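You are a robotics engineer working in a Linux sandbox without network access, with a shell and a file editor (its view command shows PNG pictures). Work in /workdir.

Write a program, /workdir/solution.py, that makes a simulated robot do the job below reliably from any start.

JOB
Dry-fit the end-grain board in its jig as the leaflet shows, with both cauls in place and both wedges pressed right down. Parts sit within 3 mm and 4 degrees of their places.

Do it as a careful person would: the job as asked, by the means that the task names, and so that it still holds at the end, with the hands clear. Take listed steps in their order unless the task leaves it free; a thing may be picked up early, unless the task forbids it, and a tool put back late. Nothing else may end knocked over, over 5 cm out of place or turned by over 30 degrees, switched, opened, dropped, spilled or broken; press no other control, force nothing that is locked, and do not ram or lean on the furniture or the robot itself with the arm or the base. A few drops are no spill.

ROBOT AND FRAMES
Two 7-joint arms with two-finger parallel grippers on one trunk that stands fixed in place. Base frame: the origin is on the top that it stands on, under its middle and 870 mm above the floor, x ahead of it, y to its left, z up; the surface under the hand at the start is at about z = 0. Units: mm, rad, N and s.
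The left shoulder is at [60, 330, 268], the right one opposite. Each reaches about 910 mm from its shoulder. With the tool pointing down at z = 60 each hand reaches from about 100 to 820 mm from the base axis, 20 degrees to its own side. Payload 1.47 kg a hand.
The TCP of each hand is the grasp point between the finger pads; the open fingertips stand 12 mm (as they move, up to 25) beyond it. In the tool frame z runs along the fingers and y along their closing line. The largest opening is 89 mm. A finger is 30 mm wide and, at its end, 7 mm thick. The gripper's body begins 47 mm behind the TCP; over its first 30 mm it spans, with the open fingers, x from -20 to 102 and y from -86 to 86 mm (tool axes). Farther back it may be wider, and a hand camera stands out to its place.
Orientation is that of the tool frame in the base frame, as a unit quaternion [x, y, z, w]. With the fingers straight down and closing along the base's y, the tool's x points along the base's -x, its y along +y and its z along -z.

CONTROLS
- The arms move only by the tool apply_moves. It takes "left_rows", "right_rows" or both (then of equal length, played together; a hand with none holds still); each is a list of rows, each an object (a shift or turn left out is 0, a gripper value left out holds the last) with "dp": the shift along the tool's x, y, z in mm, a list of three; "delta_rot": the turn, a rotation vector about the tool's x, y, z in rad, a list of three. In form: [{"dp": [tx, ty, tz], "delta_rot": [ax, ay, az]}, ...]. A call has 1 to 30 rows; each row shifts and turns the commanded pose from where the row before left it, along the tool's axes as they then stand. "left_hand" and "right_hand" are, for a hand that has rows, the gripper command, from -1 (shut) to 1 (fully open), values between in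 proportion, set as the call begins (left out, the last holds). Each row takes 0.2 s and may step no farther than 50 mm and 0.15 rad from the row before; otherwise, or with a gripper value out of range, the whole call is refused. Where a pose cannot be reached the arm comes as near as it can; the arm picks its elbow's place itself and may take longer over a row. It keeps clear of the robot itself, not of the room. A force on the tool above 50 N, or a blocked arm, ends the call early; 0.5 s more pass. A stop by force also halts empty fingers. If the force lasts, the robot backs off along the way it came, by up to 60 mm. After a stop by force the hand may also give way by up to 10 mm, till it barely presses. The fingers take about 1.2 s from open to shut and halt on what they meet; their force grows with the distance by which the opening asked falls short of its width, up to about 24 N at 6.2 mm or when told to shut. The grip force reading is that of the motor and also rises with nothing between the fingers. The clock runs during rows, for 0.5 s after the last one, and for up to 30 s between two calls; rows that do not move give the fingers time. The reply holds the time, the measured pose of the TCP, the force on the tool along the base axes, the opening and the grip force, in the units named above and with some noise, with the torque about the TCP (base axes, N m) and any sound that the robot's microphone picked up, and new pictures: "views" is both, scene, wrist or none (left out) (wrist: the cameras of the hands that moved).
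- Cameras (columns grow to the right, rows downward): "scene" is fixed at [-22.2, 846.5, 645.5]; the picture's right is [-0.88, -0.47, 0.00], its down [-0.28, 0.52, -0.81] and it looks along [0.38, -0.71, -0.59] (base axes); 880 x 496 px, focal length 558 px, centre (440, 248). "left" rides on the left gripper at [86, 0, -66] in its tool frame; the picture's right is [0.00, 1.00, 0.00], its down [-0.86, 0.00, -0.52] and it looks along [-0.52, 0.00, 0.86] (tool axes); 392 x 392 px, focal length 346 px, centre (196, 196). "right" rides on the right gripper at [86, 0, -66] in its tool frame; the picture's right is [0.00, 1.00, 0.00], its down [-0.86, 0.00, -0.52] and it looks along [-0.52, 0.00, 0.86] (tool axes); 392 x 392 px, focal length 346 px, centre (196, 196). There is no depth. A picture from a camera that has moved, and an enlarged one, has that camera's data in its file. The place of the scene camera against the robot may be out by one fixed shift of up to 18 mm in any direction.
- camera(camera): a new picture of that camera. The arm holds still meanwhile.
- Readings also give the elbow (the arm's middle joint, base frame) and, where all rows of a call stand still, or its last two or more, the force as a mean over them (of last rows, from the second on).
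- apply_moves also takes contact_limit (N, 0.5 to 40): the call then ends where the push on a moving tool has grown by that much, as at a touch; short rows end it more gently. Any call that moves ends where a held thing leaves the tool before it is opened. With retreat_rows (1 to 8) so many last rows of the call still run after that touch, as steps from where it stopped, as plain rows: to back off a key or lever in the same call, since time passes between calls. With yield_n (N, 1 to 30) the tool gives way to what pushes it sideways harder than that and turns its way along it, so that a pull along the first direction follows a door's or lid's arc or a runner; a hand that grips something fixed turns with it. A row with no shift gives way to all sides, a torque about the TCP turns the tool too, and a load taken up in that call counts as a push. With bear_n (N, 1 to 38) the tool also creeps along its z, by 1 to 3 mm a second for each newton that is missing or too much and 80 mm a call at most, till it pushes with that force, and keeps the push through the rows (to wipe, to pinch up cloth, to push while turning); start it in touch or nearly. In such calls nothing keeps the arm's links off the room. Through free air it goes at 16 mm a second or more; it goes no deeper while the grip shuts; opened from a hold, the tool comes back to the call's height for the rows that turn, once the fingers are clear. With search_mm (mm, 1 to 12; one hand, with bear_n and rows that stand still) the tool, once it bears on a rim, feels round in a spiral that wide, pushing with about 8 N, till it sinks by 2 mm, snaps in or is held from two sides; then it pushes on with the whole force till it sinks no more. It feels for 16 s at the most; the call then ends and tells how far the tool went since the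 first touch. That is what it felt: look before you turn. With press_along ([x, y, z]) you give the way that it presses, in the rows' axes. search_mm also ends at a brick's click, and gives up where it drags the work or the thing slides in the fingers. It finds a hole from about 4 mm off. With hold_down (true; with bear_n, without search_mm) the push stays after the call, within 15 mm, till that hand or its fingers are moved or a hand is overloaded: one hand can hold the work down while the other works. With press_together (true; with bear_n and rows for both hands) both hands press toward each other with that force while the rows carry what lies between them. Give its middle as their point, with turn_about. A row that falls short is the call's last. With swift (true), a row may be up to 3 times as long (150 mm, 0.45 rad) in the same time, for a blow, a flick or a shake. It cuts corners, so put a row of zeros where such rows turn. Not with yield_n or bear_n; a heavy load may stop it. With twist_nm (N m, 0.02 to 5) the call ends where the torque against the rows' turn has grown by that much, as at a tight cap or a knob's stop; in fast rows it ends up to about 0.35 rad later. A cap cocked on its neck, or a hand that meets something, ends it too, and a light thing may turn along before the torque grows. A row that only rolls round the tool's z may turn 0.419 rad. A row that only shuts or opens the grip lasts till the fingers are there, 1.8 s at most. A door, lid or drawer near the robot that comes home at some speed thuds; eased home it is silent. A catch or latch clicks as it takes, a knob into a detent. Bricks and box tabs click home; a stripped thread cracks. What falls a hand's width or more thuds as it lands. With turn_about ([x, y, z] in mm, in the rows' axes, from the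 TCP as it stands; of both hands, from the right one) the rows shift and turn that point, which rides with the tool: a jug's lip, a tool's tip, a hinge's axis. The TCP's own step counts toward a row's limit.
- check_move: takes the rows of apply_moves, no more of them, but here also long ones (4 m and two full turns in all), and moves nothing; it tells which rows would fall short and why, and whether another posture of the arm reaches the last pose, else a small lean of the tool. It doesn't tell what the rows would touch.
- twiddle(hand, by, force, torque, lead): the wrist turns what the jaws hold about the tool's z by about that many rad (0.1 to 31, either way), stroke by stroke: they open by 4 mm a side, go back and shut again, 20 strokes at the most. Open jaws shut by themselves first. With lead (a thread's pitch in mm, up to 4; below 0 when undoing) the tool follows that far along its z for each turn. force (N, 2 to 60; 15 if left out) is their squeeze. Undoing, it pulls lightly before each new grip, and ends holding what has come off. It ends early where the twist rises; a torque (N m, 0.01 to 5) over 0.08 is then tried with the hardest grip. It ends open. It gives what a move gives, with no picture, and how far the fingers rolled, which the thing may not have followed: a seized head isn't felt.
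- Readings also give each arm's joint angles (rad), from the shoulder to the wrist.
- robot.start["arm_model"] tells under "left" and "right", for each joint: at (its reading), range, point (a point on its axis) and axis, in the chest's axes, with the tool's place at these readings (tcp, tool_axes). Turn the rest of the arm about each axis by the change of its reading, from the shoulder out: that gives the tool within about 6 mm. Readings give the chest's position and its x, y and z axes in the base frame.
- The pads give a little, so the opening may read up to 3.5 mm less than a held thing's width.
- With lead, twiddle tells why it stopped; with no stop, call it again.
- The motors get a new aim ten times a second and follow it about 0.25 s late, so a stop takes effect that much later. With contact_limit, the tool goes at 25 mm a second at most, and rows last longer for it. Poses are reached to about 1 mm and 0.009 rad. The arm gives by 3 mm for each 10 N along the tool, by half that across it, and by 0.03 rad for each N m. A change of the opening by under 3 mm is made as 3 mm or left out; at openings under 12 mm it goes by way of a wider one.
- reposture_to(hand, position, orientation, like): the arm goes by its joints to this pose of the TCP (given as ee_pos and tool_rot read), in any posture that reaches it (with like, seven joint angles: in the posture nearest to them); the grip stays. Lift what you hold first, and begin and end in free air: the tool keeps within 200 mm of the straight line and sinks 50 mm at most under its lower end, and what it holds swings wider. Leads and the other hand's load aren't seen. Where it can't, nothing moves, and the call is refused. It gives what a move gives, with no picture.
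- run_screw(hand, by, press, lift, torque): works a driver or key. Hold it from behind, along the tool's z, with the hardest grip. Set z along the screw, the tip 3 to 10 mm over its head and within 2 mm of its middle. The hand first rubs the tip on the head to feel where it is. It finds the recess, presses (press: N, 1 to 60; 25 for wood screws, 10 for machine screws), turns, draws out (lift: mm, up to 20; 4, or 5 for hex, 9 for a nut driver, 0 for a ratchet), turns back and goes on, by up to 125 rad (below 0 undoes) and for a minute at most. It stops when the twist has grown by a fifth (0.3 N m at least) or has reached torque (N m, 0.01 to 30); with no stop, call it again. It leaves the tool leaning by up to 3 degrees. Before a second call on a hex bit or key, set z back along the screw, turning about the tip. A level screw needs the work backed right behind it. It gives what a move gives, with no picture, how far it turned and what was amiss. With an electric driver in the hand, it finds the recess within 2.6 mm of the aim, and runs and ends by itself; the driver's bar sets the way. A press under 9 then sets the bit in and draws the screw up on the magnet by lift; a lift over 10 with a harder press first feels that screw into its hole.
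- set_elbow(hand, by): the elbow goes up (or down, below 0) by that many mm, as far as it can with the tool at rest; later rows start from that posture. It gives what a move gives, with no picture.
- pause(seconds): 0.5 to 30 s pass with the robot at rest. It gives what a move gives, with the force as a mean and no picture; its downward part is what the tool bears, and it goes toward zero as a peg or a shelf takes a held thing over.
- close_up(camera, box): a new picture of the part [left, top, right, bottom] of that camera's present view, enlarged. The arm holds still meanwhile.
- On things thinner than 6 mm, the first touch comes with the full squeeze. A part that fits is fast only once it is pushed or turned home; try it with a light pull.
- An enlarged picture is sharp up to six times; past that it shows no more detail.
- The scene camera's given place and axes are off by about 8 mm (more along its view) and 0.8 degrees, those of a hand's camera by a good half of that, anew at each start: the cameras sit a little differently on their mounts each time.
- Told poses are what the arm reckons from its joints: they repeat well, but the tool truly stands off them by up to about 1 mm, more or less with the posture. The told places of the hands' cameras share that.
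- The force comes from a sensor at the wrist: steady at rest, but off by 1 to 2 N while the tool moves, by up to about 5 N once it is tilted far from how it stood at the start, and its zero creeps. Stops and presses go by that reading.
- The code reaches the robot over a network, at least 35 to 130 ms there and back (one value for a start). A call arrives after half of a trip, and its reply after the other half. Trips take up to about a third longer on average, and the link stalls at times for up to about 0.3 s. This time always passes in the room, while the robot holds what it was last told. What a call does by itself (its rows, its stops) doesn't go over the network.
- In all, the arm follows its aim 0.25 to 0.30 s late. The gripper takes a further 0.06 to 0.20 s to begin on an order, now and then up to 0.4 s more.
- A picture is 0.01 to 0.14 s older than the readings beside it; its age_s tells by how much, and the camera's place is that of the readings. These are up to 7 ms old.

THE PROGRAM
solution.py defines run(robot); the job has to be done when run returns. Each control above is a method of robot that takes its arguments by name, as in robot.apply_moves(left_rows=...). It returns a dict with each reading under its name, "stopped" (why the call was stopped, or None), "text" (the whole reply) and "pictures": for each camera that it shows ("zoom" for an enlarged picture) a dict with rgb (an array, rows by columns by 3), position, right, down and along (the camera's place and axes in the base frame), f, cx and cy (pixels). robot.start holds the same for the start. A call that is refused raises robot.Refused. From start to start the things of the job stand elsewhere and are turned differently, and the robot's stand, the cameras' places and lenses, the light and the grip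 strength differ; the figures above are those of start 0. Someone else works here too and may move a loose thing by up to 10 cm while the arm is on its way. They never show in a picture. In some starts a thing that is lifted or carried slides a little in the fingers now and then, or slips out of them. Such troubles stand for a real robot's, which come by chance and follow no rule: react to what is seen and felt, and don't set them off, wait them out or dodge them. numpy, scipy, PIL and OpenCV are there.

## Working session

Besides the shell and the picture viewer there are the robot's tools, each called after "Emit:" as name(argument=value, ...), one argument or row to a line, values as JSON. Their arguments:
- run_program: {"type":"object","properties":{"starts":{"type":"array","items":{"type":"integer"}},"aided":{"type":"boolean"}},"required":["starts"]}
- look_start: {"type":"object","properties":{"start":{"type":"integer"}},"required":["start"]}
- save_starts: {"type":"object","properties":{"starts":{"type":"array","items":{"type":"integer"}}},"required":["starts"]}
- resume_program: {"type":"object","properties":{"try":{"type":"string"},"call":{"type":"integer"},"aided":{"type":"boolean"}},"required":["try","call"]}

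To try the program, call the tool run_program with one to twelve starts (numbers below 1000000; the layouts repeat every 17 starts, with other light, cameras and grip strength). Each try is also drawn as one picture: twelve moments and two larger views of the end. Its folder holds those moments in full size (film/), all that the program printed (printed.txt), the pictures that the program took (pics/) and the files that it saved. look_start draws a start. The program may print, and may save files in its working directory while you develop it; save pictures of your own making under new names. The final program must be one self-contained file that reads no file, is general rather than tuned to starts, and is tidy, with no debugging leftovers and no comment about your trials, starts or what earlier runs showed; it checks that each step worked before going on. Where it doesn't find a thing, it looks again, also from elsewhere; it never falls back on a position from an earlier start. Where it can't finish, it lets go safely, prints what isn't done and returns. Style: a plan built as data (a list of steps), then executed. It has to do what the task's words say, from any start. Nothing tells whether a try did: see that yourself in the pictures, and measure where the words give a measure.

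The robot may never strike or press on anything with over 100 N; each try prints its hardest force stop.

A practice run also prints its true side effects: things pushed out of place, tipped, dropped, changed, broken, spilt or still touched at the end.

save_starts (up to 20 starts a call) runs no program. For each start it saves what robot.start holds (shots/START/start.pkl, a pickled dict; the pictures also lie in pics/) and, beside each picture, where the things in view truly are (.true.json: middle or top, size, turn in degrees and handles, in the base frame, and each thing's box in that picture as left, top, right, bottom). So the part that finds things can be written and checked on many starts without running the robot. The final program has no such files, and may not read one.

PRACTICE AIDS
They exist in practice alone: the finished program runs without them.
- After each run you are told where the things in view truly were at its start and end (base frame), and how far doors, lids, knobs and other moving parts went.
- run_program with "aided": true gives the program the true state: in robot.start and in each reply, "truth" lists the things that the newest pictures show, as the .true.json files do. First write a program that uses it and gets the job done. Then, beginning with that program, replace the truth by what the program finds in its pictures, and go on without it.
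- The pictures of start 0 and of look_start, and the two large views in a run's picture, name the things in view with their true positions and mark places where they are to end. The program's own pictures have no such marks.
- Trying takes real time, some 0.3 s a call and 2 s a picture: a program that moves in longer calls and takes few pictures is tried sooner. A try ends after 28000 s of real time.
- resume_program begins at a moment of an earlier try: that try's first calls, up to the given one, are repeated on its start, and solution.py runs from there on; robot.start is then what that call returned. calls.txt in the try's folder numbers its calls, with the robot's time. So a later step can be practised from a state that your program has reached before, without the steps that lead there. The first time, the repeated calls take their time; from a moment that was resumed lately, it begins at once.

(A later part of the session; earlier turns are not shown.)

Emit:
run_program(
  starts=[0,1,3,4,5,6,7,9,10,12,14,16],
  aided=true,
)

```text
start 0: the program ran to its end; ended at 183 s after 121 calls; force stops 0; side effects: none; picture: runs/019_start0/film.png
truly, at the start (base frame, mm): purpleheart end-grain block middle [427.0, 372.0, 23.0], turned 92.0 degrees; walnut end-grain block middle [428.0, 468.0, 23.0], turned 111.0 degrees; purpleheart end-grain block middle [270.0, -117.0, 23.0], turned -49.0 degrees; walnut end-grain block middle [346.0, 430.0, 23.0], turned -97.0 degrees; maple end-grain block middle [279.0, 457.0, 23.0], turned -97.0 degrees; cherry end-grain block middle [266.0, 355.0, 23.0], turned -97.0 degrees; padauk end-grain block middle [212.0, 483.0, 23.0], turned -97.0 degrees; maple end-grain block middle [189.0, 413.0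, 23.0], turned -154.0 degrees; walnut end-grain block middle [398.0, 283.0, 23.0], turned -97.0 degrees; purpleheart end-grain block middle [256.0, 270.0, 23.0], turned -97.0 degrees; walnut end-grain block middle [329.0, 291.0, 23.0], turned -97.0 degrees; taped caul middle [370.0, -255.0, 22.0], turned -90.0 degrees; clamping wedge middle [296.0, -215.0, 32.0], turned 1.0 degrees; taped caul middle [426.0, -279.0, 22.0], turned -90.0 degrees; clamping wedge middle [317.0, -341.0, 32.0], turned 124.0 degrees; leaflet middle [572.0, 100.0, 133.0], turned -90.0 degrees
truly, at the end (base frame, mm): purpleheart end-grain block middle [427.0, 372.0, 23.0], turned 92.0 degrees; walnut end-grain block middle [428.0, 468.0, 23.0], turned 111.0 degrees; purpleheart end-grain block middle [270.0, -117.0, 23.0], turned -49.0 degrees; walnut end-grain block middle [346.0, 430.0, 23.0], turned -97.0 degrees; maple end-grain block middle [279.0, 457.0, 23.0], turned -97.0 degrees; cherry end-grain block middle [266.0, 355.0, 23.0], turned -97.0 degrees; padauk end-grain block middle [212.0, 483.0, 23.0], turned -97.0 degrees; cherry end-grain block middle [210.0, -235.0, 23.0], turned -90.0 degrees; maple end-grain block middle [189.0, 413.0, 23.0], turned -154.0 degrees; walnut end-grain block middle [398.0, 283.0, 23.0], turned -97.0 degrees; purpleheart end-grain block middle [256.0, 270.0, 23.0], turned -97.0 degrees; walnut end-grain block middle [329.0, 291.0, 23.0], turned -97.0 degrees; purpleheart end-grain block middle [247.0, -348.0, 23.0], turned 136.0 degrees; taped caul middle [327.0, -29.0, 33.0], turned 179.0 degrees; clamping wedge middle [296.0, -215.0, 32.0], turned 1.0 degrees; taped caul middle [231.0, 68.0, 33.0], turned -89.0 degrees
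Looking again: FIXTURE 14 gap False
The board is dry-fitted, with both cauls in place and both wedges down.
END t 182.8 calls 121

start 1: the program ran to its end; ended at 222 s after 132 calls; force stops 0; side effects: none; picture: runs/019_start1/film.png
truly, at the start (base frame, mm): purpleheart end-grain block middle [180.0, 74.0, 23.0], turned 25.0 degrees; walnut end-grain block middle [440.0, 335.0, 23.0], turned 15.0 degrees; purpleheart end-grain block middle [179.0, -266.0, 23.0], turned -166.0 degrees; walnut end-grain block middle [350.0, 275.0, 23.0], turned -90.0 degrees; maple end-grain block middle [280.0, 293.0, 23.0], turned -90.0 degrees; cherry end-grain block middle [280.0, 190.0, 23.0], turned -90.0 degrees; padauk end-grain block middle [433.0, 258.0, 23.0], turned -45.0 degrees; cherry end-grain block middle [207.0, -395.0, 23.0], turned -127.0 degrees; maple end-grain block middle [211.0, 150.0, 23.0], turned 121.0 degrees; walnut end-grain block middle [397.0, 189.0, 23.0], turned 1.0 degrees; purpleheart end-grain block middle [280.0, 105.0, 23.0], turned -90.0 degrees; walnut end-grain block middle [193.0, 261.0, 23.0], turned -139.0 degrees; purpleheart end-grain block middle [211.0, -468.0, 23.0], turned -87.0 degrees; taped caul middle [368.0, -394.0, 22.0], turned -87.0 degrees; clamping wedge middle [308.0, -301.0, 32.0], turned -114.0 degrees; taped caul middle [423.0, -391.0, 22.0], turned -87.0 degrees
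truly, at the end (base frame, mm): purpleheart end-grain block middle [180.0, 74.0, 23.0], turned 25.0 degrees; walnut end-grain block middle [440.0, 335.0, 23.0], turned 15.0 degrees; purpleheart end-grain block middle [179.0, -266.0, 23.0], turned -166.0 degrees; walnut end-grain block middle [350.0, 275.0, 23.0], turned -90.0 degrees; maple end-grain block middle [280.0, 293.0, 23.0], turned -90.0 degrees; cherry end-grain block middle [280.0, 190.0, 23.0], turned -90.0 degrees; padauk end-grain block middle [433.0, 258.0, 23.0], turned -45.0 degrees; cherry end-grain block middle [206.0, -395.0, 23.0], turned -127.0 degrees; maple end-grain block middle [211.0, 150.0, 23.0], turned 121.0 degrees; walnut end-grain block middle [397.0, 189.0, 23.0], turned 1.0 degrees; purpleheart end-grain block middle [280.0, 105.0, 23.0], turned -90.0 degrees; walnut end-grain block middle [193.0, 261.0, 23.0], turned -139.0 degrees; purpleheart end-grain block middle [211.0, -468.0, 23.0], turned -87.0 degrees; taped caul middle [328.0, -178.0, 33.0], turned -1.0 degrees; clamping wedge middle [308.0, -301.0, 32.0], turned -114.0 degrees; taped caul middle [233.0, -82.0, 33.0], turned -89.0 degrees
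Looking again: FIXTURE 14 gap False
The board is dry-fitted, with both cauls in place and both wedges down.
END t 221.7 calls 132

start 3: the program ran to its end; ended at 718 s after 538 calls; force stops 4, the hardest at 144 N; side effects: endgrain jig is still touched; picture: runs/019_start3/film.png
truly, at the start (base frame, mm): purpleheart end-grain block middle [185.0, 105.0, 23.0], turned 48.0 degrees; walnut end-grain block middle [442.0, 341.0, 23.0], turned 29.0 degrees; purpleheart end-grain block middle [224.0, -279.0, 23.0], turned 31.0 degrees; walnut end-grain block middle [422.0, 258.0, 23.0], turned 7.0 degrees; maple end-grain block middle [310.0, 271.0, 23.0], turned 155.0 degrees; cherry end-grain block middle [280.0, 190.0, 23.0], turned -90.0 degrees; padauk end-grain block middle [210.0, 247.0, 23.0], turned 127.0 degrees; cherry end-grain block middle [191.0, -419.0, 23.0], turned 129.0 degrees; maple end-grain block middle [203.0, 168.0, 23.0], turned 8.0 degrees; walnut end-grain block middle [420.0, 135.0, 23.0], turned -90.0 degrees; purpleheart end-grain block middle [280.0, 105.0, 23.0], turned -90.0 degrees; walnut end-grain block middle [350.0, 135.0, 23.0], turned -90.0 degrees; purpleheart end-grain block middle [416.0, -267.0, 23.0], turned 40.0 degrees; taped caul middle [363.0, -395.0, 22.0], turned -88.0 degrees; clamping wedge middle [302.0, -277.0, 32.0], turned -5.0 degrees; taped caul middle [417.0, -392.0, 22.0], turned -88.0 degrees
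truly, at the end (base frame, mm): purpleheart end-grain block middle [185.0, 105.0, 23.0], turned 48.0 degrees; walnut end-grain block middle [442.0, 341.0, 23.0], turned 29.0 degrees; purpleheart end-grain block middle [358.0, -313.0, 23.0], turned 90.0 degrees; walnut end-grain block middle [422.0, 258.0, 23.0], turned 7.0 degrees; maple end-grain block middle [310.0, 271.0, 23.0], turned 155.0 degrees; cherry end-grain block middle [280.0, 190.0, 23.0], turned -90.0 degrees; padauk end-grain block middle [210.0, 247.0, 23.0], turned 127.0 degrees; cherry end-grain block middle [191.0, -419.0, 23.0], turned 129.0 degrees; maple end-grain block middle [203.0, 168.0, 23.0], turned 8.0 degrees; walnut end-grain block middle [420.0, 135.0, 23.0], turned -90.0 degrees; purpleheart end-grain block middle [280.0, 105.0, 23.0], turned -90.0 degrees; walnut end-grain block middle [350.0, 135.0, 23.0], turned -90.0 degrees; taped caul middle [327.0, -177.0, 33.0], turned 0.0 degrees; taped caul middle [296.0, -241.0, 13.0], turned 2.0 degrees; glue-up jig middle [309.0, -99.0, 22.0], turned -90.0 degrees; second end-grain parts board middle [308.0, -397.0, 11.0], turned -88.0 degrees
Looking again: the caul is not in its place
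Looking again: FIXTURE 14 gap True
Looking again: the caul could not be gripped as it lay
Looking again: the fingers missed the caul
Looking again: the fingers missed the caul
Looking again: the caul could not be gripped as it lay
Looking again: stopped in row 13 (right hand): the force on the tool passed its limit at 144 N (the readings are from after the stop); the commanded p
Looking again: the caul could not be gripped as it lay
Looking again: the fingers missed the caul
Looking again: stopped in row 13 (right hand): the force on the tool passed its limit at 68 N (the readings are from after the stop); the commanded po
Looking again: the right arm fell short
Looking again: stopped in row 13 (right hand): the force on the tool passed its limit at 70 N (the readings are from after the stop); the commanded po
Stopped: the caul at 188 mm down and 90 mm across the jig could not be fitted. Not done: caul at 188 mm down and 90 mm across the jig.
END t 717.8 calls 538

start 4: the program ran to its end; ended at 349 s after 228 calls; force stops 0; side effects: none; picture: runs/019_start4/film.png
truly, at the start (base frame, mm): purpleheart end-grain block middle [180.0, 185.0, 23.0], turned -135.0 degrees; walnut end-grain block middle [437.0, 392.0, 23.0], turned 115.0 degrees; purpleheart end-grain block middle [291.0, -226.0, 23.0], turned 36.0 degrees; walnut end-grain block middle [341.0, 366.0, 23.0], turned -93.0 degrees; maple end-grain block middle [272.0, 387.0, 23.0], turned -93.0 degrees; cherry end-grain block middle [267.0, 284.0, 23.0], turned -93.0 degrees; padauk end-grain block middle [195.0, 388.0, 23.0], turned 67.0 degrees; cherry end-grain block middle [177.0, -269.0, 23.0], turned 166.0 degrees; maple end-grain block middle [176.0, 276.0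, 23.0], turned 163.0 degrees; walnut end-grain block middle [405.0, 223.0, 23.0], turned -93.0 degrees; purpleheart end-grain block middle [265.0, 212.0, 23.0], turned -118.0 degrees; walnut end-grain block middle [335.0, 226.0, 23.0], turned -93.0 degrees; purpleheart end-grain block middle [232.0, -406.0, 23.0], turned 73.0 degrees; taped caul middle [370.0, -355.0, 22.0], turned -90.0 degrees; clamping wedge middle [254.0, -296.0, 32.0], turned 9.0 degrees; taped caul middle [425.0, -355.0, 22.0], turned -90.0 degrees
truly, at the end (base frame, mm): purpleheart end-grain block middle [180.0, 185.0, 23.0], turned -135.0 degrees; walnut end-grain block middle [437.0, 392.0, 23.0], turned 115.0 degrees; purpleheart end-grain block middle [291.0, -226.0, 23.0], turned 36.0 degrees; walnut end-grain block middle [341.0, 366.0, 23.0], turned -93.0 degrees; maple end-grain block middle [272.0, 387.0, 23.0], turned -93.0 degrees; cherry end-grain block middle [267.0, 284.0, 23.0], turned -93.0 degrees; padauk end-grain block middle [195.0, 388.0, 23.0], turned 67.0 degrees; cherry end-grain block middle [177.0, -269.0, 23.0], turned 166.0 degrees; maple end-grain block middle [176.0, 276.0, 23.0], turned 163.0 degrees; walnut end-grain block middle [405.0, 223.0, 23.0], turned -93.0 degrees; purpleheart end-grain block middle [265.0, 212.0, 23.0], turned -118.0 degrees; walnut end-grain block middle [335.0, 226.0, 23.0], turned -93.0 degrees; purpleheart end-grain block middle [232.0, -406.0, 23.0], turned 73.0 degrees; taped caul middle [319.0, -291.0, 49.0], turned 17.0 degrees; clamping wedge middle [254.0, -296.0, 32.0], turned 9.0 degrees; taped caul middle [326.0, -128.0, 33.0], turned 0.0 degrees
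Looking again: FIXTURE 14 gap False
Stopped: no caul was found. Not done: caul at 188 mm down and 90 mm across the jig.
END t 348.5 calls 228

start 5: the program ran to its end; ended at 183 s after 113 calls; force stops 0; side effects: none; picture: runs/019_start5/film.png
truly, at the start (base frame, mm): purpleheart end-grain block middle [181.0, 139.0, 23.0], turned -95.0 degrees; walnut end-grain block middle [406.0, 288.0, 23.0], turned -95.0 degrees; purpleheart end-grain block middle [281.0, -384.0, 23.0], turned -96.0 degrees; walnut end-grain block middle [347.0, 344.0, 23.0], turned -113.0 degrees; maple end-grain block middle [268.0, 319.0, 23.0], turned -95.0 degrees; cherry end-grain block middle [259.0, 217.0, 23.0], turned -95.0 degrees; padauk end-grain block middle [194.0, 314.0, 23.0], turned -159.0 degrees; cherry end-grain block middle [196.0, -373.0, 23.0], turned 142.0 degrees; maple end-grain block middle [190.0, 238.0, 23.0], turned -95.0 degrees; walnut end-grain block middle [393.0, 149.0, 23.0], turned -95.0 degrees; purpleheart end-grain block middle [256.0, 102.0, 23.0], turned -161.0 degrees; walnut end-grain block middle [323.0, 155.0, 23.0], turned -95.0 degrees; purpleheart end-grain block middle [223.0, -458.0, 23.0], turned -78.0 degrees; taped caul middle [370.0, -405.0, 22.0], turned -90.0 degrees; clamping wedge middle [307.0, -277.0, 32.0], turned -53.0 degrees; taped caul middle [425.0, -405.0, 22.0], turned -90.0 degrees
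truly, at the end (base frame, mm): purpleheart end-grain block middle [181.0, 139.0, 23.0], turned -95.0 degrees; walnut end-grain block middle [406.0, 288.0, 23.0], turned -95.0 degrees; purpleheart end-grain block middle [281.0, -384.0, 23.0], turned -96.0 degrees; walnut end-grain block middle [347.0, 344.0, 23.0], turned -113.0 degrees; maple end-grain block middle [268.0, 319.0, 23.0], turned -95.0 degrees; cherry end-grain block middle [259.0, 217.0, 23.0], turned -95.0 degrees; padauk end-grain block middle [194.0, 314.0, 23.0], turned -159.0 degrees; cherry end-grain block middle [195.0, -373.0, 23.0], turned 142.0 degrees; maple end-grain block middle [190.0, 238.0, 23.0], turned -95.0 degrees; walnut end-grain block middle [393.0, 149.0, 23.0], turned -95.0 degrees; purpleheart end-grain block middle [256.0, 102.0, 23.0], turned -161.0 degrees; walnut end-grain block middle [323.0, 155.0, 23.0], turned -95.0 degrees; purpleheart end-grain block middle [223.0, -458.0, 23.0], turned -78.0 degrees; taped caul middle [326.0, -179.0, 33.0], turned -1.0 degrees; clamping wedge middle [312.0, -296.0, 16.0], turned -82.0 degrees; clamping wedge middle [290.0, -455.0, 32.0], turned -180.0 degrees
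Looking again: FIXTURE 14 gap True
The board is dry-fitted, with both cauls in place and both wedges down.
END t 183.2 calls 113

start 6: the program ran to its end; ended at 562 s after 376 calls; force stops 0; side effects: none; picture: runs/019_start6/film.png
truly, at the start (base frame, mm): purpleheart end-grain block middle [216.0, 169.0, 23.0], turned 3.0 degrees; walnut end-grain block middle [409.0, 333.0, 23.0], turned -87.0 degrees; purpleheart end-grain block middle [241.0, -234.0, 23.0], turned 156.0 degrees; walnut end-grain block middle [339.0, 328.0, 23.0], turned -87.0 degrees; maple end-grain block middle [268.0, 342.0, 23.0], turned -87.0 degrees; cherry end-grain block middle [275.0, 239.0, 23.0], turned -87.0 degrees; padauk end-grain block middle [182.0, 382.0, 23.0], turned 107.0 degrees; cherry end-grain block middle [261.0, -368.0, 23.0], turned 17.0 degrees; maple end-grain block middle [192.0, 248.0, 23.0], turned 0.0 degrees; walnut end-grain block middle [418.0, 193.0, 23.0], turned -87.0 degrees; purpleheart end-grain block middle [282.0, 141.0, 23.0], turned 70.0 degrees; walnut end-grain block middle [348.0, 189.0, 23.0], turned -87.0 degrees; purpleheart end-grain block middle [231.0, -453.0, 23.0], turned 18.0 degrees; taped caul middle [370.0, -355.0, 22.0], turned -90.0 degrees; clamping wedge middle [290.0, -295.0, 32.0], turned 180.0 degrees; taped caul middle [425.0, -355.0, 22.0], turned -90.0 degrees
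truly, at the end (base frame, mm): purpleheart end-grain block middle [216.0, 169.0, 23.0], turned 3.0 degrees; walnut end-grain block middle [409.0, 333.0, 23.0], turned -87.0 degrees; purpleheart end-grain block middle [395.0, -438.0, 23.0], turned -120.0 degrees; walnut end-grain block middle [339.0, 328.0, 23.0], turned -87.0 degrees; maple end-grain block middle [268.0, 342.0, 23.0], turned -87.0 degrees; cherry end-grain block middle [275.0, 239.0, 23.0], turned -87.0 degrees; padauk end-grain block middle [182.0, 382.0, 23.0], turned 107.0 degrees; cherry end-grain block middle [261.0, -368.0, 23.0], turned 17.0 degrees; maple end-grain block middle [192.0, 248.0, 23.0], turned 0.0 degrees; walnut end-grain block middle [418.0, 193.0, 23.0], turned -87.0 degrees; purpleheart end-grain block middle [282.0, 141.0, 23.0], turned 70.0 degrees; walnut end-grain block middle [348.0, 189.0, 23.0], turned -87.0 degrees; purpleheart end-grain block middle [231.0, -453.0, 23.0], turned 18.0 degrees; taped caul middle [231.0, -31.0, 33.0], turned -90.0 degrees; clamping wedge middle [290.0, -295.0, 32.0], turned 180.0 degrees; taped caul middle [327.0, -129.0, 33.0], turned 0.0 degrees
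Looking again: FIXTURE 14 gap True
Looking again: the caul could not be gripped as it lay
Looking again: something is in the way of the fingers at the caul
The board is dry-fitted, with both cauls in place and both wedges down.
END t 561.7 calls 376

start 7: the program ran to its end; ended at 200 s after 133 calls; force stops 0; side effects: none; picture: runs/019_start7/film.png
truly, at the start (base frame, mm): purpleheart end-grain block middle [210.0, 205.0, 23.0], turned -90.0 degrees; walnut end-grain block middle [445.0, 396.0, 23.0], turned -15.0 degrees; purpleheart end-grain block middle [309.0, -171.0, 23.0], turned 109.0 degrees; walnut end-grain block middle [339.0, 410.0, 23.0], turned 83.0 degrees; maple end-grain block middle [280.0, 393.0, 23.0], turned -90.0 degrees; cherry end-grain block middle [282.0, 277.0, 23.0], turned -91.0 degrees; padauk end-grain block middle [194.0, 429.0, 23.0], turned 15.0 degrees; cherry end-grain block middle [230.0, -281.0, 23.0], turned 95.0 degrees; maple end-grain block middle [210.0, 305.0, 23.0], turned -90.0 degrees; walnut end-grain block middle [420.0, 235.0, 23.0], turned -90.0 degrees; purpleheart end-grain block middle [280.0, 205.0, 23.0], turned -90.0 degrees; walnut end-grain block middle [350.0, 235.0, 23.0], turned -90.0 degrees; purpleheart end-grain block middle [227.0, -391.0, 23.0], turned 124.0 degrees; taped caul middle [370.0, -305.0, 22.0], turned -90.0 degrees; clamping wedge middle [290.0, -245.0, 32.0], turned 180.0 degrees; taped caul middle [425.0, -305.0, 22.0], turned -90.0 degrees
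truly, at the end (base frame, mm): purpleheart end-grain block middle [210.0, 205.0, 23.0], turned -90.0 degrees; walnut end-grain block middle [445.0, 396.0, 23.0], turned -15.0 degrees; purpleheart end-grain block middle [309.0, -171.0, 23.0], turned 109.0 degrees; walnut end-grain block middle [339.0, 410.0, 23.0], turned 83.0 degrees; maple end-grain block middle [280.0, 393.0, 23.0], turned -90.0 degrees; cherry end-grain block middle [282.0, 277.0, 23.0], turned -91.0 degrees; padauk end-grain block middle [194.0, 429.0, 23.0], turned 15.0 degrees; cherry end-grain block middle [230.0, -281.0, 23.0], turned 95.0 degrees; maple end-grain block middle [210.0, 305.0, 23.0], turned -90.0 degrees; walnut end-grain block middle [420.0, 235.0, 23.0], turned -90.0 degrees; purpleheart end-grain block middle [280.0, 205.0, 23.0], turned -90.0 degrees; walnut end-grain block middle [350.0, 235.0, 23.0], turned -90.0 degrees; purpleheart end-grain block middle [227.0, -391.0, 23.0], turned 124.0 degrees; taped caul middle [231.0, 19.0, 33.0], turned -90.0 degrees; clamping wedge middle [290.0, -245.0, 32.0], turned 180.0 degrees; taped caul middle [328.0, -78.0, 33.0], turned 180.0 degrees
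Looking again: FIXTURE 14 gap True
The board is dry-fitted, with both cauls in place and both wedges down.
END t 198.6 calls 133

start 9: the program ran to its end; ended at 729 s after 535 calls; force stops 10, the hardest at 147 N; side effects: none; picture: runs/019_start9/film.png
truly, at the start (base frame, mm): purpleheart end-grain block middle [180.0, 280.0, 23.0], turned -82.0 degrees; walnut end-grain block middle [450.0, 442.0, 23.0], turned -57.0 degrees; purpleheart end-grain block middle [266.0, -268.0, 23.0], turned 52.0 degrees; walnut end-grain block middle [350.0, 425.0, 23.0], turned -90.0 degrees; maple end-grain block middle [258.0, 480.0, 23.0], turned -5.0 degrees; cherry end-grain block middle [280.0, 340.0, 23.0], turned -90.0 degrees; padauk end-grain block middle [178.0, 438.0, 23.0], turned 147.0 degrees; cherry end-grain block middle [184.0, -228.0, 23.0], turned 37.0 degrees; maple end-grain block middle [210.0, 355.0, 23.0], turned -90.0 degrees; walnut end-grain block middle [420.0, 285.0, 23.0], turned -90.0 degrees; purpleheart end-grain block middle [286.0, 270.0, 23.0], turned -2.0 degrees; walnut end-grain block middle [350.0, 285.0, 23.0], turned -90.0 degrees; purpleheart end-grain block middle [242.0, -329.0, 23.0], turned -104.0 degrees; taped caul middle [370.0, -255.0, 22.0], turned -90.0 degrees; clamping wedge middle [267.0, -177.0, 32.0], turned -45.0 degrees; taped caul middle [425.0, -255.0, 22.0], turned -90.0 degrees
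truly, at the end (base frame, mm): purpleheart end-grain block middle [180.0, 280.0, 23.0], turned -82.0 degrees; walnut end-grain block middle [450.0, 442.0, 23.0], turned -57.0 degrees; purpleheart end-grain block middle [266.0, -268.0, 23.0], turned 52.0 degrees; walnut end-grain block middle [350.0, 425.0, 23.0], turned -90.0 degrees; maple end-grain block middle [258.0, 480.0, 23.0], turned -5.0 degrees; cherry end-grain block middle [280.0, 340.0, 23.0], turned -90.0 degrees; padauk end-grain block middle [178.0, 438.0, 23.0], turned 147.0 degrees; cherry end-grain block middle [184.0, -228.0, 23.0], turned 36.0 degrees; maple end-grain block middle [210.0, 355.0, 23.0], turned -90.0 degrees; walnut end-grain block middle [420.0, 285.0, 23.0], turned -90.0 degrees; purpleheart end-grain block middle [286.0, 270.0, 23.0], turned -2.0 degrees; walnut end-grain block middle [350.0, 285.0, 23.0], turned -90.0 degrees; purpleheart end-grain block middle [242.0, -329.0, 23.0], turned -104.0 degrees; taped caul middle [327.0, -27.0, 33.0], turned 180.0 degrees; clamping wedge middle [267.0, -177.0, 32.0], turned -45.0 degrees; taped caul middle [305.0, -91.0, 8.0], turned -1.0 degrees
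Looking again: FIXTURE 14 gap True
Looking again: the caul could not be gripped as it lay
Looking again: stopped in row 23 (right hand): the force on the tool passed its limit at 77 N (the readings are from after the stop); the commanded po
Looking again: the caul could not be gripped as it lay
Looking again: the caul could not be gripped as it lay
Looking again: the caul could not be gripped as it lay
Looking again: stopped in row 16 (right hand): the force on the tool passed its limit at 119 N (the readings are from after the stop); the commanded p
Looking again: stopped in row 16 (right hand): the force on the tool passed its limit at 113 N (the readings are from after the stop); the commanded p
Looking again: stopped in row 16 (right hand): the force on the tool passed its limit at 90 N (the readings are from after the stop); the commanded po
Looking again: stopped in row 16 (right hand): the force on the tool passed its limit at 50 N (the readings are from after the stop); the commanded po
Looking again: stopped in row 16 (right hand): the force on the tool passed its limit at 127 N (the readings are from after the stop); the commanded p
Looking again: stopped in row 16 (right hand): the force on the tool passed its limit at 113 N (the readings are from after the stop); the commanded p
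Looking again: stopped in row 16 (right hand): the force on the tool passed its limit at 147 N (the readings are from after the stop); the commanded p
Looking again: stopped in row 16 (right hand): the force on the tool passed its limit at 116 N (the readings are from after the stop); the commanded p
Looking again: stopped in row 16 (right hand): the force on the tool passed its limit at 73 N (the readings are from after the stop); the commanded po
Stopped: the caul at 188 mm down and 90 mm across the jig could not be fitted. Not done: caul at 188 mm down and 90 mm across the jig.
END t 728.5 calls 535

start 10: the program ran to its end; ended at 964 s after 723 calls; force stops 8, the hardest at 259 N; side effects: none; picture: runs/019_start10/film.png
truly, at the start (base frame, mm): purpleheart end-grain block middle [182.0, 218.0, 23.0], turned -14.0 degrees; walnut end-grain block middle [420.0, 325.0, 23.0], turned -90.0 degrees; purpleheart end-grain block middle [271.0, -234.0, 23.0], turned 158.0 degrees; walnut end-grain block middle [336.0, 377.0, 23.0], turned 87.0 degrees; maple end-grain block middle [280.0, 343.0, 23.0], turned -90.0 degrees; cherry end-grain block middle [278.0, 227.0, 23.0], turned 22.0 degrees; padauk end-grain block middle [183.0, 355.0, 23.0], turned 62.0 degrees; cherry end-grain block middle [189.0, -334.0, 23.0], turned 165.0 degrees; maple end-grain block middle [198.0, 293.0, 23.0], turned 175.0 degrees; walnut end-grain block middle [420.0, 185.0, 23.0], turned -90.0 degrees; purpleheart end-grain block middle [280.0, 118.0, 23.0], turned 32.0 degrees; walnut end-grain block middle [350.0, 185.0, 23.0], turned -90.0 degrees; purpleheart end-grain block middle [200.0, -443.0, 23.0], turned -123.0 degrees; taped caul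 middle [370.0, -355.0, 22.0], turned -90.0 degrees; clamping wedge middle [296.0, -326.0, 32.0], turned 114.0 degrees; taped caul middle [425.0, -355.0, 22.0], turned -90.0 degrees
truly, at the end (base frame, mm): purpleheart end-grain block middle [182.0, 218.0, 23.0], turned -14.0 degrees; walnut end-grain block middle [420.0, 325.0, 23.0], turned -90.0 degrees; purpleheart end-grain block middle [398.0, -435.0, 23.0], turned 150.0 degrees; walnut end-grain block middle [336.0, 377.0, 23.0], turned 87.0 degrees; maple end-grain block middle [280.0, 343.0, 23.0], turned -90.0 degrees; cherry end-grain block middle [278.0, 227.0, 23.0], turned 22.0 degrees; padauk end-grain block middle [183.0, 355.0, 23.0], turned 62.0 degrees; cherry end-grain block middle [189.0, -334.0, 23.0], turned 165.0 degrees; maple end-grain block middle [198.0, 293.0, 23.0], turned 175.0 degrees; walnut end-grain block middle [420.0, 185.0, 23.0], turned -90.0 degrees; purpleheart end-grain block middle [280.0, 118.0, 23.0], turned 32.0 degrees; walnut end-grain block middle [350.0, 185.0, 23.0], turned -90.0 degrees; purpleheart end-grain block middle [200.0, -443.0, 23.0], turned -123.0 degrees; taped caul middle [259.0, -191.0, 8.0], turned 0.0 degrees; clamping wedge middle [295.0, -326.0, 32.0], turned 114.0 degrees; taped caul middle [326.0, -130.0, 33.0], turned 0.0 degrees
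Looking again: FIXTURE 14 gap True
Looking again: the caul could not be gripped as it lay
Looking again: the caul could not be gripped as it lay
Looking again: the caul could not be gripped as it lay
Looking again: stopped in row 18 (right hand): the force on the tool passed its limit at 259 N (the readings are from after the stop); the commanded p
Looking again: stopped in row 18 (right hand): the force on the tool passed its limit at 214 N (the readings are from after the stop); the commanded p
Looking again: the caul could not be gripped as it lay
Looking again: the caul could not be gripped as it lay
Looking again: the caul could not be gripped as it lay
Looking again: the caul could not be gripped as it lay
Looking again: the caul could not be gripped as it lay
Looking again: the caul could not be gripped as it lay
Looking again: the caul could not be gripped as it lay
Looking again: the caul could not be gripped as it lay
Looking again: the caul could not be gripped as it lay
Looking again: the caul could not be gripped as it lay
Looking again: the caul could not be gripped as it lay
Looking again: the caul could not be gripped as it lay
Looking again: the caul could not be gripped as it lay
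Stopped: the caul at 188 mm down and 90 mm across the jig could not be fitted. Not done: caul at 188 mm down and 90 mm across the jig.
END t 964.2 calls 723

start 12: the program ran to its end; ended at 299 s after 182 calls; force stops 0; side effects: none; picture: runs/019_start12/film.png
truly, at the start (base frame, mm): purpleheart end-grain block middle [205.0, 272.0, 23.0], turned -19.0 degrees; walnut end-grain block middle [407.0, 484.0, 23.0], turned 101.0 degrees; walnut end-grain block middle [278.0, 462.0, 23.0], turned -79.0 degrees; maple end-grain block middle [180.0, 481.0, 23.0], turned -169.0 degrees; cherry end-grain block middle [270.0, 332.0, 23.0], turned -89.0 degrees; padauk end-grain block middle [404.0, 391.0, 23.0], turned 2.0 degrees; maple end-grain block middle [193.0, 403.0, 23.0], turned 90.0 degrees; walnut end-grain block middle [410.0, 278.0, 23.0], turned -89.0 degrees; purpleheart end-grain block middle [271.0, 247.0, 23.0], turned -89.0 degrees; walnut end-grain block middle [340.0, 277.0, 23.0], turned -89.0 degrees; purpleheart end-grain block middle [187.0, -339.0, 23.0], turned -161.0 degrees; taped caul middle [370.0, -255.0, 22.0], turned -90.0 degrees; taped caul middle [449.0, -216.0, 22.0], turned 111.0 degrees; filler tub middle [660.0, 400.0, 92.0], turned -130.0 degrees; leaflet middle [572.0, 100.0, 133.0], turned -90.0 degrees; first end-grain parts board middle [305.0, 347.0, 5.0], turned -89.0 degrees
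truly, at the end (base frame, mm): purpleheart end-grain block middle [205.0, 272.0, 23.0], turned -19.0 degrees; walnut end-grain block middle [407.0, 484.0, 23.0], turned 101.0 degrees; walnut end-grain block middle [278.0, 462.0, 23.0], turned -79.0 degrees; maple end-grain block middle [180.0, 481.0, 23.0], turned -169.0 degrees; cherry end-grain block middle [270.0, 332.0, 23.0], turned -89.0 degrees; padauk end-grain block middle [404.0, 391.0, 23.0], turned 2.0 degrees; cherry end-grain block middle [244.0, -196.0, 23.0], turned 93.0 degrees; maple end-grain block middle [193.0, 403.0, 23.0], turned 90.0 degrees; walnut end-grain block middle [410.0, 278.0, 23.0], turned -89.0 degrees; purpleheart end-grain block middle [271.0, 247.0, 23.0], turned -89.0 degrees; walnut end-grain block middle [340.0, 277.0, 23.0], turned -89.0 degrees; purpleheart end-grain block middle [187.0, -339.0, 23.0], turned -161.0 degrees; taped caul middle [327.0, -29.0, 33.0], turned -180.0 degrees; clamping wedge middle [290.0, -305.0, 32.0], turned 180.0 degrees; wooden mallet middle [348.0, -460.0, 20.0], turned -88.0 degrees; filler tub middle [660.0, 400.0, 92.0], turned -130.0 degrees
truly, parts that move: standing dowel slides from 0 (shut) to 21 (open) mm: 0 at the start, 0 to 0 on the way, 0 at the end
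Looking again: FIXTURE 14 gap False
The board is dry-fitted, with both cauls in place and both wedges down.
END t 297.4 calls 182

start 14: the program ran to its end; ended at 213 s after 132 calls; force stops 0; side effects: none; picture: runs/019_start14/film.png
truly, at the start (base frame, mm): purpleheart end-grain block middle [184.0, 29.0, 23.0], turned 3.0 degrees; walnut end-grain block middle [437.0, 295.0, 23.0], turned 155.0 degrees; purpleheart end-grain block middle [315.0, -322.0, 23.0], turned -73.0 degrees; walnut end-grain block middle [349.0, 240.0, 23.0], turned -89.0 degrees; maple end-grain block middle [191.0, 187.0, 23.0], turned -118.0 degrees; cherry end-grain block middle [280.0, 154.0, 23.0], turned -89.0 degrees; padauk end-grain block middle [184.0, 275.0, 23.0], turned -16.0 degrees; cherry end-grain block middle [200.0, -432.0, 23.0], turned -30.0 degrees; maple end-grain block middle [192.0, 108.0, 23.0], turned 9.0 degrees; walnut end-grain block middle [421.0, 102.0, 23.0], turned -89.0 degrees; purpleheart end-grain block middle [282.0, 69.0, 23.0], turned -89.0 degrees; walnut end-grain block middle [351.0, 100.0, 23.0], turned -89.0 degrees; purpleheart end-grain block middle [176.0, -501.0, 23.0], turned -175.0 degrees; taped caul middle [370.0, -455.0, 22.0], turned -90.0 degrees; clamping wedge middle [248.0, -364.0, 32.0], turned -121.0 degrees; taped caul middle [425.0, -455.0, 22.0], turned -90.0 degrees
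truly, at the end (base frame, mm): purpleheart end-grain block middle [184.0, 29.0, 23.0], turned 3.0 degrees; walnut end-grain block middle [437.0, 295.0, 23.0], turned 155.0 degrees; purpleheart end-grain block middle [315.0, -322.0, 23.0], turned -73.0 degrees; walnut end-grain block middle [349.0, 240.0, 23.0], turned -89.0 degrees; maple end-grain block middle [191.0, 187.0, 23.0], turned -118.0 degrees; cherry end-grain block middle [280.0, 154.0, 23.0], turned -89.0 degrees; padauk end-grain block middle [184.0, 275.0, 23.0], turned -16.0 degrees; cherry end-grain block middle [200.0, -432.0, 23.0], turned -30.0 degrees; maple end-grain block middle [192.0, 108.0, 23.0], turned 9.0 degrees; walnut end-grain block middle [421.0, 102.0, 23.0], turned -89.0 degrees; purpleheart end-grain block middle [282.0, 69.0, 23.0], turned -89.0 degrees; walnut end-grain block middle [351.0, 100.0, 23.0], turned -89.0 degrees; purpleheart end-grain block middle [176.0, -501.0, 23.0], turned -175.0 degrees; taped caul middle [327.0, -229.0, 33.0], turned 0.0 degrees; clamping wedge middle [248.0, -364.0, 32.0], turned -121.0 degrees; taped caul middle [232.0, -132.0, 33.0], turned 90.0 degrees
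Looking again: FIXTURE 14 gap False
The board is dry-fitted, with both cauls in place and both wedges down.
END t 213.4 calls 132

start 16: the program ran to its end; ended at 916 s after 669 calls; force stops 14, the hardest at 166 N; side effects: none; picture: runs/019_start16/film.png
truly, at the start (base frame, mm): purpleheart end-grain block middle [212.0, 215.0, 23.0], turned -88.0 degrees; walnut end-grain block middle [416.0, 393.0, 23.0], turned -88.0 degrees; purpleheart end-grain block middle [297.0, -314.0, 23.0], turned 27.0 degrees; walnut end-grain block middle [338.0, 435.0, 23.0], turned -94.0 degrees; maple end-grain block middle [271.0, 428.0, 23.0], turned -109.0 degrees; cherry end-grain block middle [279.0, 303.0, 23.0], turned -88.0 degrees; padauk end-grain block middle [176.0, 363.0, 23.0], turned 94.0 degrees; cherry end-grain block middle [186.0, -210.0, 23.0], turned -21.0 degrees; maple end-grain block middle [203.0, 283.0, 23.0], turned -7.0 degrees; walnut end-grain block middle [421.0, 253.0, 23.0], turned -88.0 degrees; purpleheart end-grain block middle [282.0, 218.0, 23.0], turned -88.0 degrees; walnut end-grain block middle [351.0, 250.0, 23.0], turned -88.0 degrees; purpleheart end-grain block middle [199.0, -351.0, 23.0], turned -128.0 degrees; taped caul middle [370.0, -305.0, 22.0], turned -90.0 degrees; clamping wedge middle [219.0, -278.0, 32.0], turned -86.0 degrees; taped caul middle [425.0, -305.0, 22.0], turned -90.0 degrees
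truly, at the end (base frame, mm): purpleheart end-grain block middle [212.0, 215.0, 23.0], turned -88.0 degrees; walnut end-grain block middle [416.0, 393.0, 23.0], turned -88.0 degrees; purpleheart end-grain block middle [297.0, -314.0, 23.0], turned 27.0 degrees; walnut end-grain block middle [338.0, 435.0, 23.0], turned -94.0 degrees; maple end-grain block middle [271.0, 428.0, 23.0], turned -109.0 degrees; cherry end-grain block middle [279.0, 303.0, 23.0], turned -88.0 degrees; padauk end-grain block middle [176.0, 363.0, 23.0], turned 94.0 degrees; cherry end-grain block middle [186.0, -210.0, 23.0], turned -21.0 degrees; maple end-grain block middle [203.0, 283.0, 23.0], turned -7.0 degrees; walnut end-grain block middle [421.0, 253.0, 23.0], turned -88.0 degrees; purpleheart end-grain block middle [282.0, 218.0, 23.0], turned -88.0 degrees; walnut end-grain block middle [351.0, 250.0, 23.0], turned -88.0 degrees; purpleheart end-grain block middle [199.0, -351.0, 23.0], turned -128.0 degrees; taped caul middle [338.0, -140.0, 8.0], turned -180.0 degrees; clamping wedge middle [219.0, -278.0, 32.0], turned -86.0 degrees; taped caul middle [327.0, -79.0, 33.0], turned 179.0 degrees
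s it lay
Looking again: the caul could not be gripped as it lay
Looking again: the caul could not be gripped as it lay
Looking again: the caul could not be gripped as it lay
Looking again: the caul could not be gripped as it lay
Looking again: stopped in row 25 (right hand): the force on the tool passed its limit at 135 N (the readings are from after the stop); the commanded p
Looking again: stopped in row 25 (right hand): the force on the tool passed its limit at 166 N (the readings are from after the stop); the commanded p
Looking again: stopped in row 25 (right hand): the force on the tool passed its limit at 101 N (the readings are from after the stop); the commanded p
Looking again: stopped in row 25 (right hand): the force on the tool passed its limit at 136 N (the readings are from after the stop); the commanded p
Looking again: stopped in row 25 (right hand): the force on the tool passed its limit at 95 N (the readings are from after the stop); the commanded po
Looking again: stopped in row 25 (right hand): the force on the tool passed its limit at 137 N (the readings are from after the stop); the commanded p
Looking again: stopped in row 25 (right hand): the force on the tool passed its limit at 154 N (the readings are from after the stop); the commanded p
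Looking again: stopped in row 25 (right hand): the force on the tool passed its limit at 101 N (the readings are from after the stop); the commanded p
Looking again: stopped in row 25 (right hand): the force on the tool passed its limit at 96 N (the readings are from after the stop); the commanded po
Looking again: stopped in row 25 (right hand): the force on the tool passed its limit at 146 N (the readings are from after the stop); the commanded p
Looking again: stopped in row 25 (right hand): the force on the tool passed its limit at 138 N (the readings are from after the stop); the commanded p
Looking again: stopped in row 25 (right hand): the force on the tool passed its limit at 135 N (the readings are from after the stop); the commanded p
Looking again: stopped in row 25 (right hand): the force on the tool passed its limit at 135 N (the readings are from after the stop); the commanded p
Looking again: stopped in row 25 (right hand): the force on the tool passed its limit at 124 N (the readings are from after the stop); the commanded p
Stopped: the caul at 188 mm down and 90 mm across the jig could not be fitted. Not done: caul at 188 mm down and 90 mm across the jig.
END t 916.0 calls 669
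```

```bash
cd /workdir
for s in 10 16 9 3; do echo "== $s"; f=runs/019_start$s/trace.txt; n=$(grep -n "passed its limit" $f | head -1 | cut -d: -f1); sed -n "$((n-12)),$((n+2))p" $f | sed -E 's/  +/ /g; s/\[ /[/g; s/ \]/]/g' | cut -c1-215; done
```

```text
== 10
 .234 t355 views_of/travel/go r n10 [327.4 -30.5 210.2] F[0.2 0. 0.2] w88.8 g0.2 j[0.81 -0.35 0.03 2.50 0.03 0.78 -0.03] 
 .237 t358 views_of/travel/go r n10 [333.7 -56.7 209.9] F[-0.4 0.3 -0.1] w88.8 g0.0 j[0.54 -0.34 0.31 2.46 -0.09 0.92 1.15] 
 @238 review: caul [326. -130.8 33.] y-179.9 t0 s0.89 | true [326.0, -131.0, 33.0] y0.0 t0 err [0. 0.2 0.]
STEP 14 caul call 238 t358
 plan cpu 0.3 None
 .240 t362 views_of/travel/go r n12 [351.1 -281.5 361.8] F[0.1 -0.1 0.3] w88.8 g0.0 j[0.76 -0.84 -0.44 2.30 -0.22 1.46 -0.58] 
 .241 t363 ELBOW [351.1 -281.3 361.4] j[0.5 -0.8 -0.3 2.3 -0. 1.4 -0.8] [-81.1, -415.1, 516.0] ['right hand out of reach, approached as far as the arm can: row 1']
 .244 t366 views_of/travel/go r n10 [389.5 -356.4 361.] F[0.1 0.3 0.] w88.8 g0.2 j[0.08 -0.67 -0.11 2.29 -0.08 1.32 0.08] 
 .247 t369 views_of/travel/go r n10 [339.4 -423.8 361.2] F[-0.3 0.4 -0.4] w88.8 g0.2 j[-0.29 -0.73 0.07 2.31 -0.12 1.44 0.95] 
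 plan cpu 0.3 None
 plan cpu 0.3 None
 plan cpu 0.3 None
 .250 t374 drag/travel/go r n18 [283.9 -190.8 67.3] F[-0.5 -1.3 -0.8] w0.0 g0.1 j[0.57 -0.39 -0.01 2.95 -0.01 0.59 -0.44] row 18 (right hand): the force on the tool passed its limit at 259 N (the readings are from a
 TEXT ['stops so far: 1, the hardest at 259 N']
Looking again: stopped in row 18 (right hand): the force on the tool passed its limit at 259 N (the readings are from after the stop); the commanded pose is now the measured one
== 16
 .250 t370 views_of/travel/go r n21 [298.2 23.6 209.4] F[-0.1 0. -0.1] w88.9 g0.0 j[0.83 -0.18 0.07 2.33 0.24 0.93 -1.26] 
 .253 t373 views_of/travel/go r n10 [326.6 20.6 210.1] F[-0.4 0.2 -0.5] w88.9 g0.1 j[0.67 -0.22 0.25 2.38 0.08 0.77 -0.07] 
 .256 t376 views_of/travel/go r n10 [335.9 -5.1 210.2] F[-0.2 0. -0.3] w88.9 g0.1 j[0.48 -0.20 0.45 2.32 -0.12 0.92 1.17] 
 @257 review: caul [327.4 -80.8 33.1] y179.2 t0 s0.91 | true [327.0, -80.0, 33.0] y179.0 t0 err [0.4 -0.8 0.1]
STEP 14 caul call 257 t376
 plan cpu 0.3 None
 .259 t380 views_of/travel/go r n12 [338.7 -224.9 361.] F[-0.1 0. -0.5] w88.9 g0.1 j[0.77 -0.78 -0.34 2.30 -0.11 1.44 -0.70] 
 .262 t382 views_of/travel/go r n10 [390.1 -290.3 360.7] F[-0.2 -0.1 -0.4] w88.9 g0.2 j[0.38 -0.67 -0.18 2.29 -0.13 1.32 0.13] 
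 .265 t385 views_of/travel/go r n10 [355. -367.7 360.9] F[-0.1 0.2 -0.6] w88.9 g0.1 j[0.02 -0.72 -0.01 2.31 -0.17 1.44 1.00] 
 plan cpu 0.4 None
 plan cpu 0.3 None
 plan cpu 0.3 None
 .268 t392 drag/travel/go r n25 [339.8 -142.3 67.7] F[0.9 -3.9 1.] w0.0 g0.0 j[1.04 -0.13 -0.46 2.70 -0.11 0.58 -1.32] row 25 (right hand): the force on the tool passed its limit at 135 N (the readings are from afte
 TEXT ['stops so far: 1, the hardest at 135 N']
Looking again: stopped in row 25 (right hand): the force on the tool passed its limit at 135 N (the readings are from after the stop); the commanded pose is now the measured one
== 9
STEP 13 caul call 132 t208
 .134 t212 inspect/travel/go r n13 [327.5 -27.3 117.6] F[-0.3 -0.1 1.] w88.8 g0.0 j[0.44 -0.06 0.41 2.45 0.04 0.74 2.40] 
 @135 inspect: caul [327.4 -27.8 33.] y-0.5 t0 s0.96 | true [327.0, -27.0, 33.0] y180.0 t0 err [0.4 -0.8 0.]
 jig [417.8 157.5 20.]
STEP 14 caul call 135 t212
 plan cpu 0.3 None
 .137 t218 views_of/travel/go r n24 [323.2 -169.8 361.6] F[-0.4 0. 0.6] w88.8 g0.1 j[0.95 -0.73 -0.34 2.28 -0.09 1.42 -0.73] 
 .140 t221 views_of/travel/go r n10 [386.1 -225.3 360.3] F[-0.7 0.1 0.6] w88.8 g0.0 j[0.58 -0.64 -0.19 2.27 -0.13 1.30 0.13] 
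 .143 t224 views_of/travel/go r n10 [366.7 -306.4 360.5] F[-0.6 -0.1 0.7] w88.8 g0.1 j[0.22 -0.68 -0.01 2.29 -0.17 1.42 1.01] 
 plan cpu 0.3 None
 plan cpu 0.3 None
 plan cpu 0.3 None
 .146 t231 drag/travel/go r n23 [349.8 -93.4 67.6] F[-0.6 0.3 1.1] w0.0 g0.1 j[1.06 -0.01 -0.38 2.58 -0.00 0.58 -1.31] row 23 (right hand): the force on the tool passed its limit at 77 N (the readings are from after
 TEXT ['stops so far: 1, the hardest at 77 N']
Looking again: stopped in row 23 (right hand): the force on the tool passed its limit at 77 N (the readings are from after the stop); the commanded pose is now the measured one
== 3
 purp [359.2 -312.1 23.] y1.4 t0 s0.95 | true [358.0, -313.0, 23.0] y90.0 t0 err [1.2 0.9 0.]
 caul [355.3 -240.2 12.] y-178.8 t2 s0.86 | true [354.0, -241.0, 13.0] y2.0 t0 err [1.3 0.8 -1.]
 .350 t498 views_of/travel/go r n21 [303.5 -73. 211.] F[-0.3 0.3 -0.1] w88.9 g0.0 j[0.70 -0.44 0.01 2.54 0.23 0.97 -1.26] 
 .353 t501 views_of/travel/go r n10 [329.6 -78.9 209.] F[-0.4 0.2 0.] w88.9 g0.2 j[0.43 -0.49 0.30 2.60 0.20 0.82 -0.15] 
 .356 t504 views_of/travel/go r n10 [334.8 -106.8 209.9] F[-0.2 0.5 0.1] w88.9 g0.0 j[0.11 -0.55 0.61 2.55 0.17 0.95 0.93] 
 @357 review: caul [328.4 -175.6 32.9] y-179.8 t0 s0.92 | true [327.0, -177.0, 33.0] y0.0 t0 err [1.4 1.4 -0.1]
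STEP 14 caul call 357 t504
 plan cpu 0.2 None
 .359 t507 views_of/travel/go r n11 [363.3 -338. 360.9] F[-0.5 0.4 -0.2] w88.9 g0.1 j[0.30 -0.74 -0.29 2.30 -0.06 1.42 -0.76] 
 .362 t510 views_of/travel/go r n10 [388.9 -418. 360.6] F[-0.5 0.5 0.1] w88.9 g0.0 j[-0.07 -0.64 -0.13 2.28 -0.10 1.30 0.10] 
 .365 t513 views_of/travel/go r n10 [327.3 -476.5 359.3] F[-0.5 0.2 0.1] w88.9 g0.1 j[-0.43 -0.69 0.04 2.30 -0.14 1.42 0.97] 
 plan cpu 0.2 None
 .368 t517 drag/travel/go r n13 [354.1 -239.3 61.5] F[-1.3 -1.3 3.9] w0.0 g0.0 j[0.15 -0.19 0.15 2.80 0.07 0.55 0.24] row 13 (right hand): the force on the tool passed its limit at 144 N (the readings are from after
 TEXT ['stops so far: 1, the hardest at 144 N']
Looking again: stopped in row 13 (right hand): the force on the tool passed its limit at 144 N (the readings are from after the stop); the commanded pose is now the measured one
```

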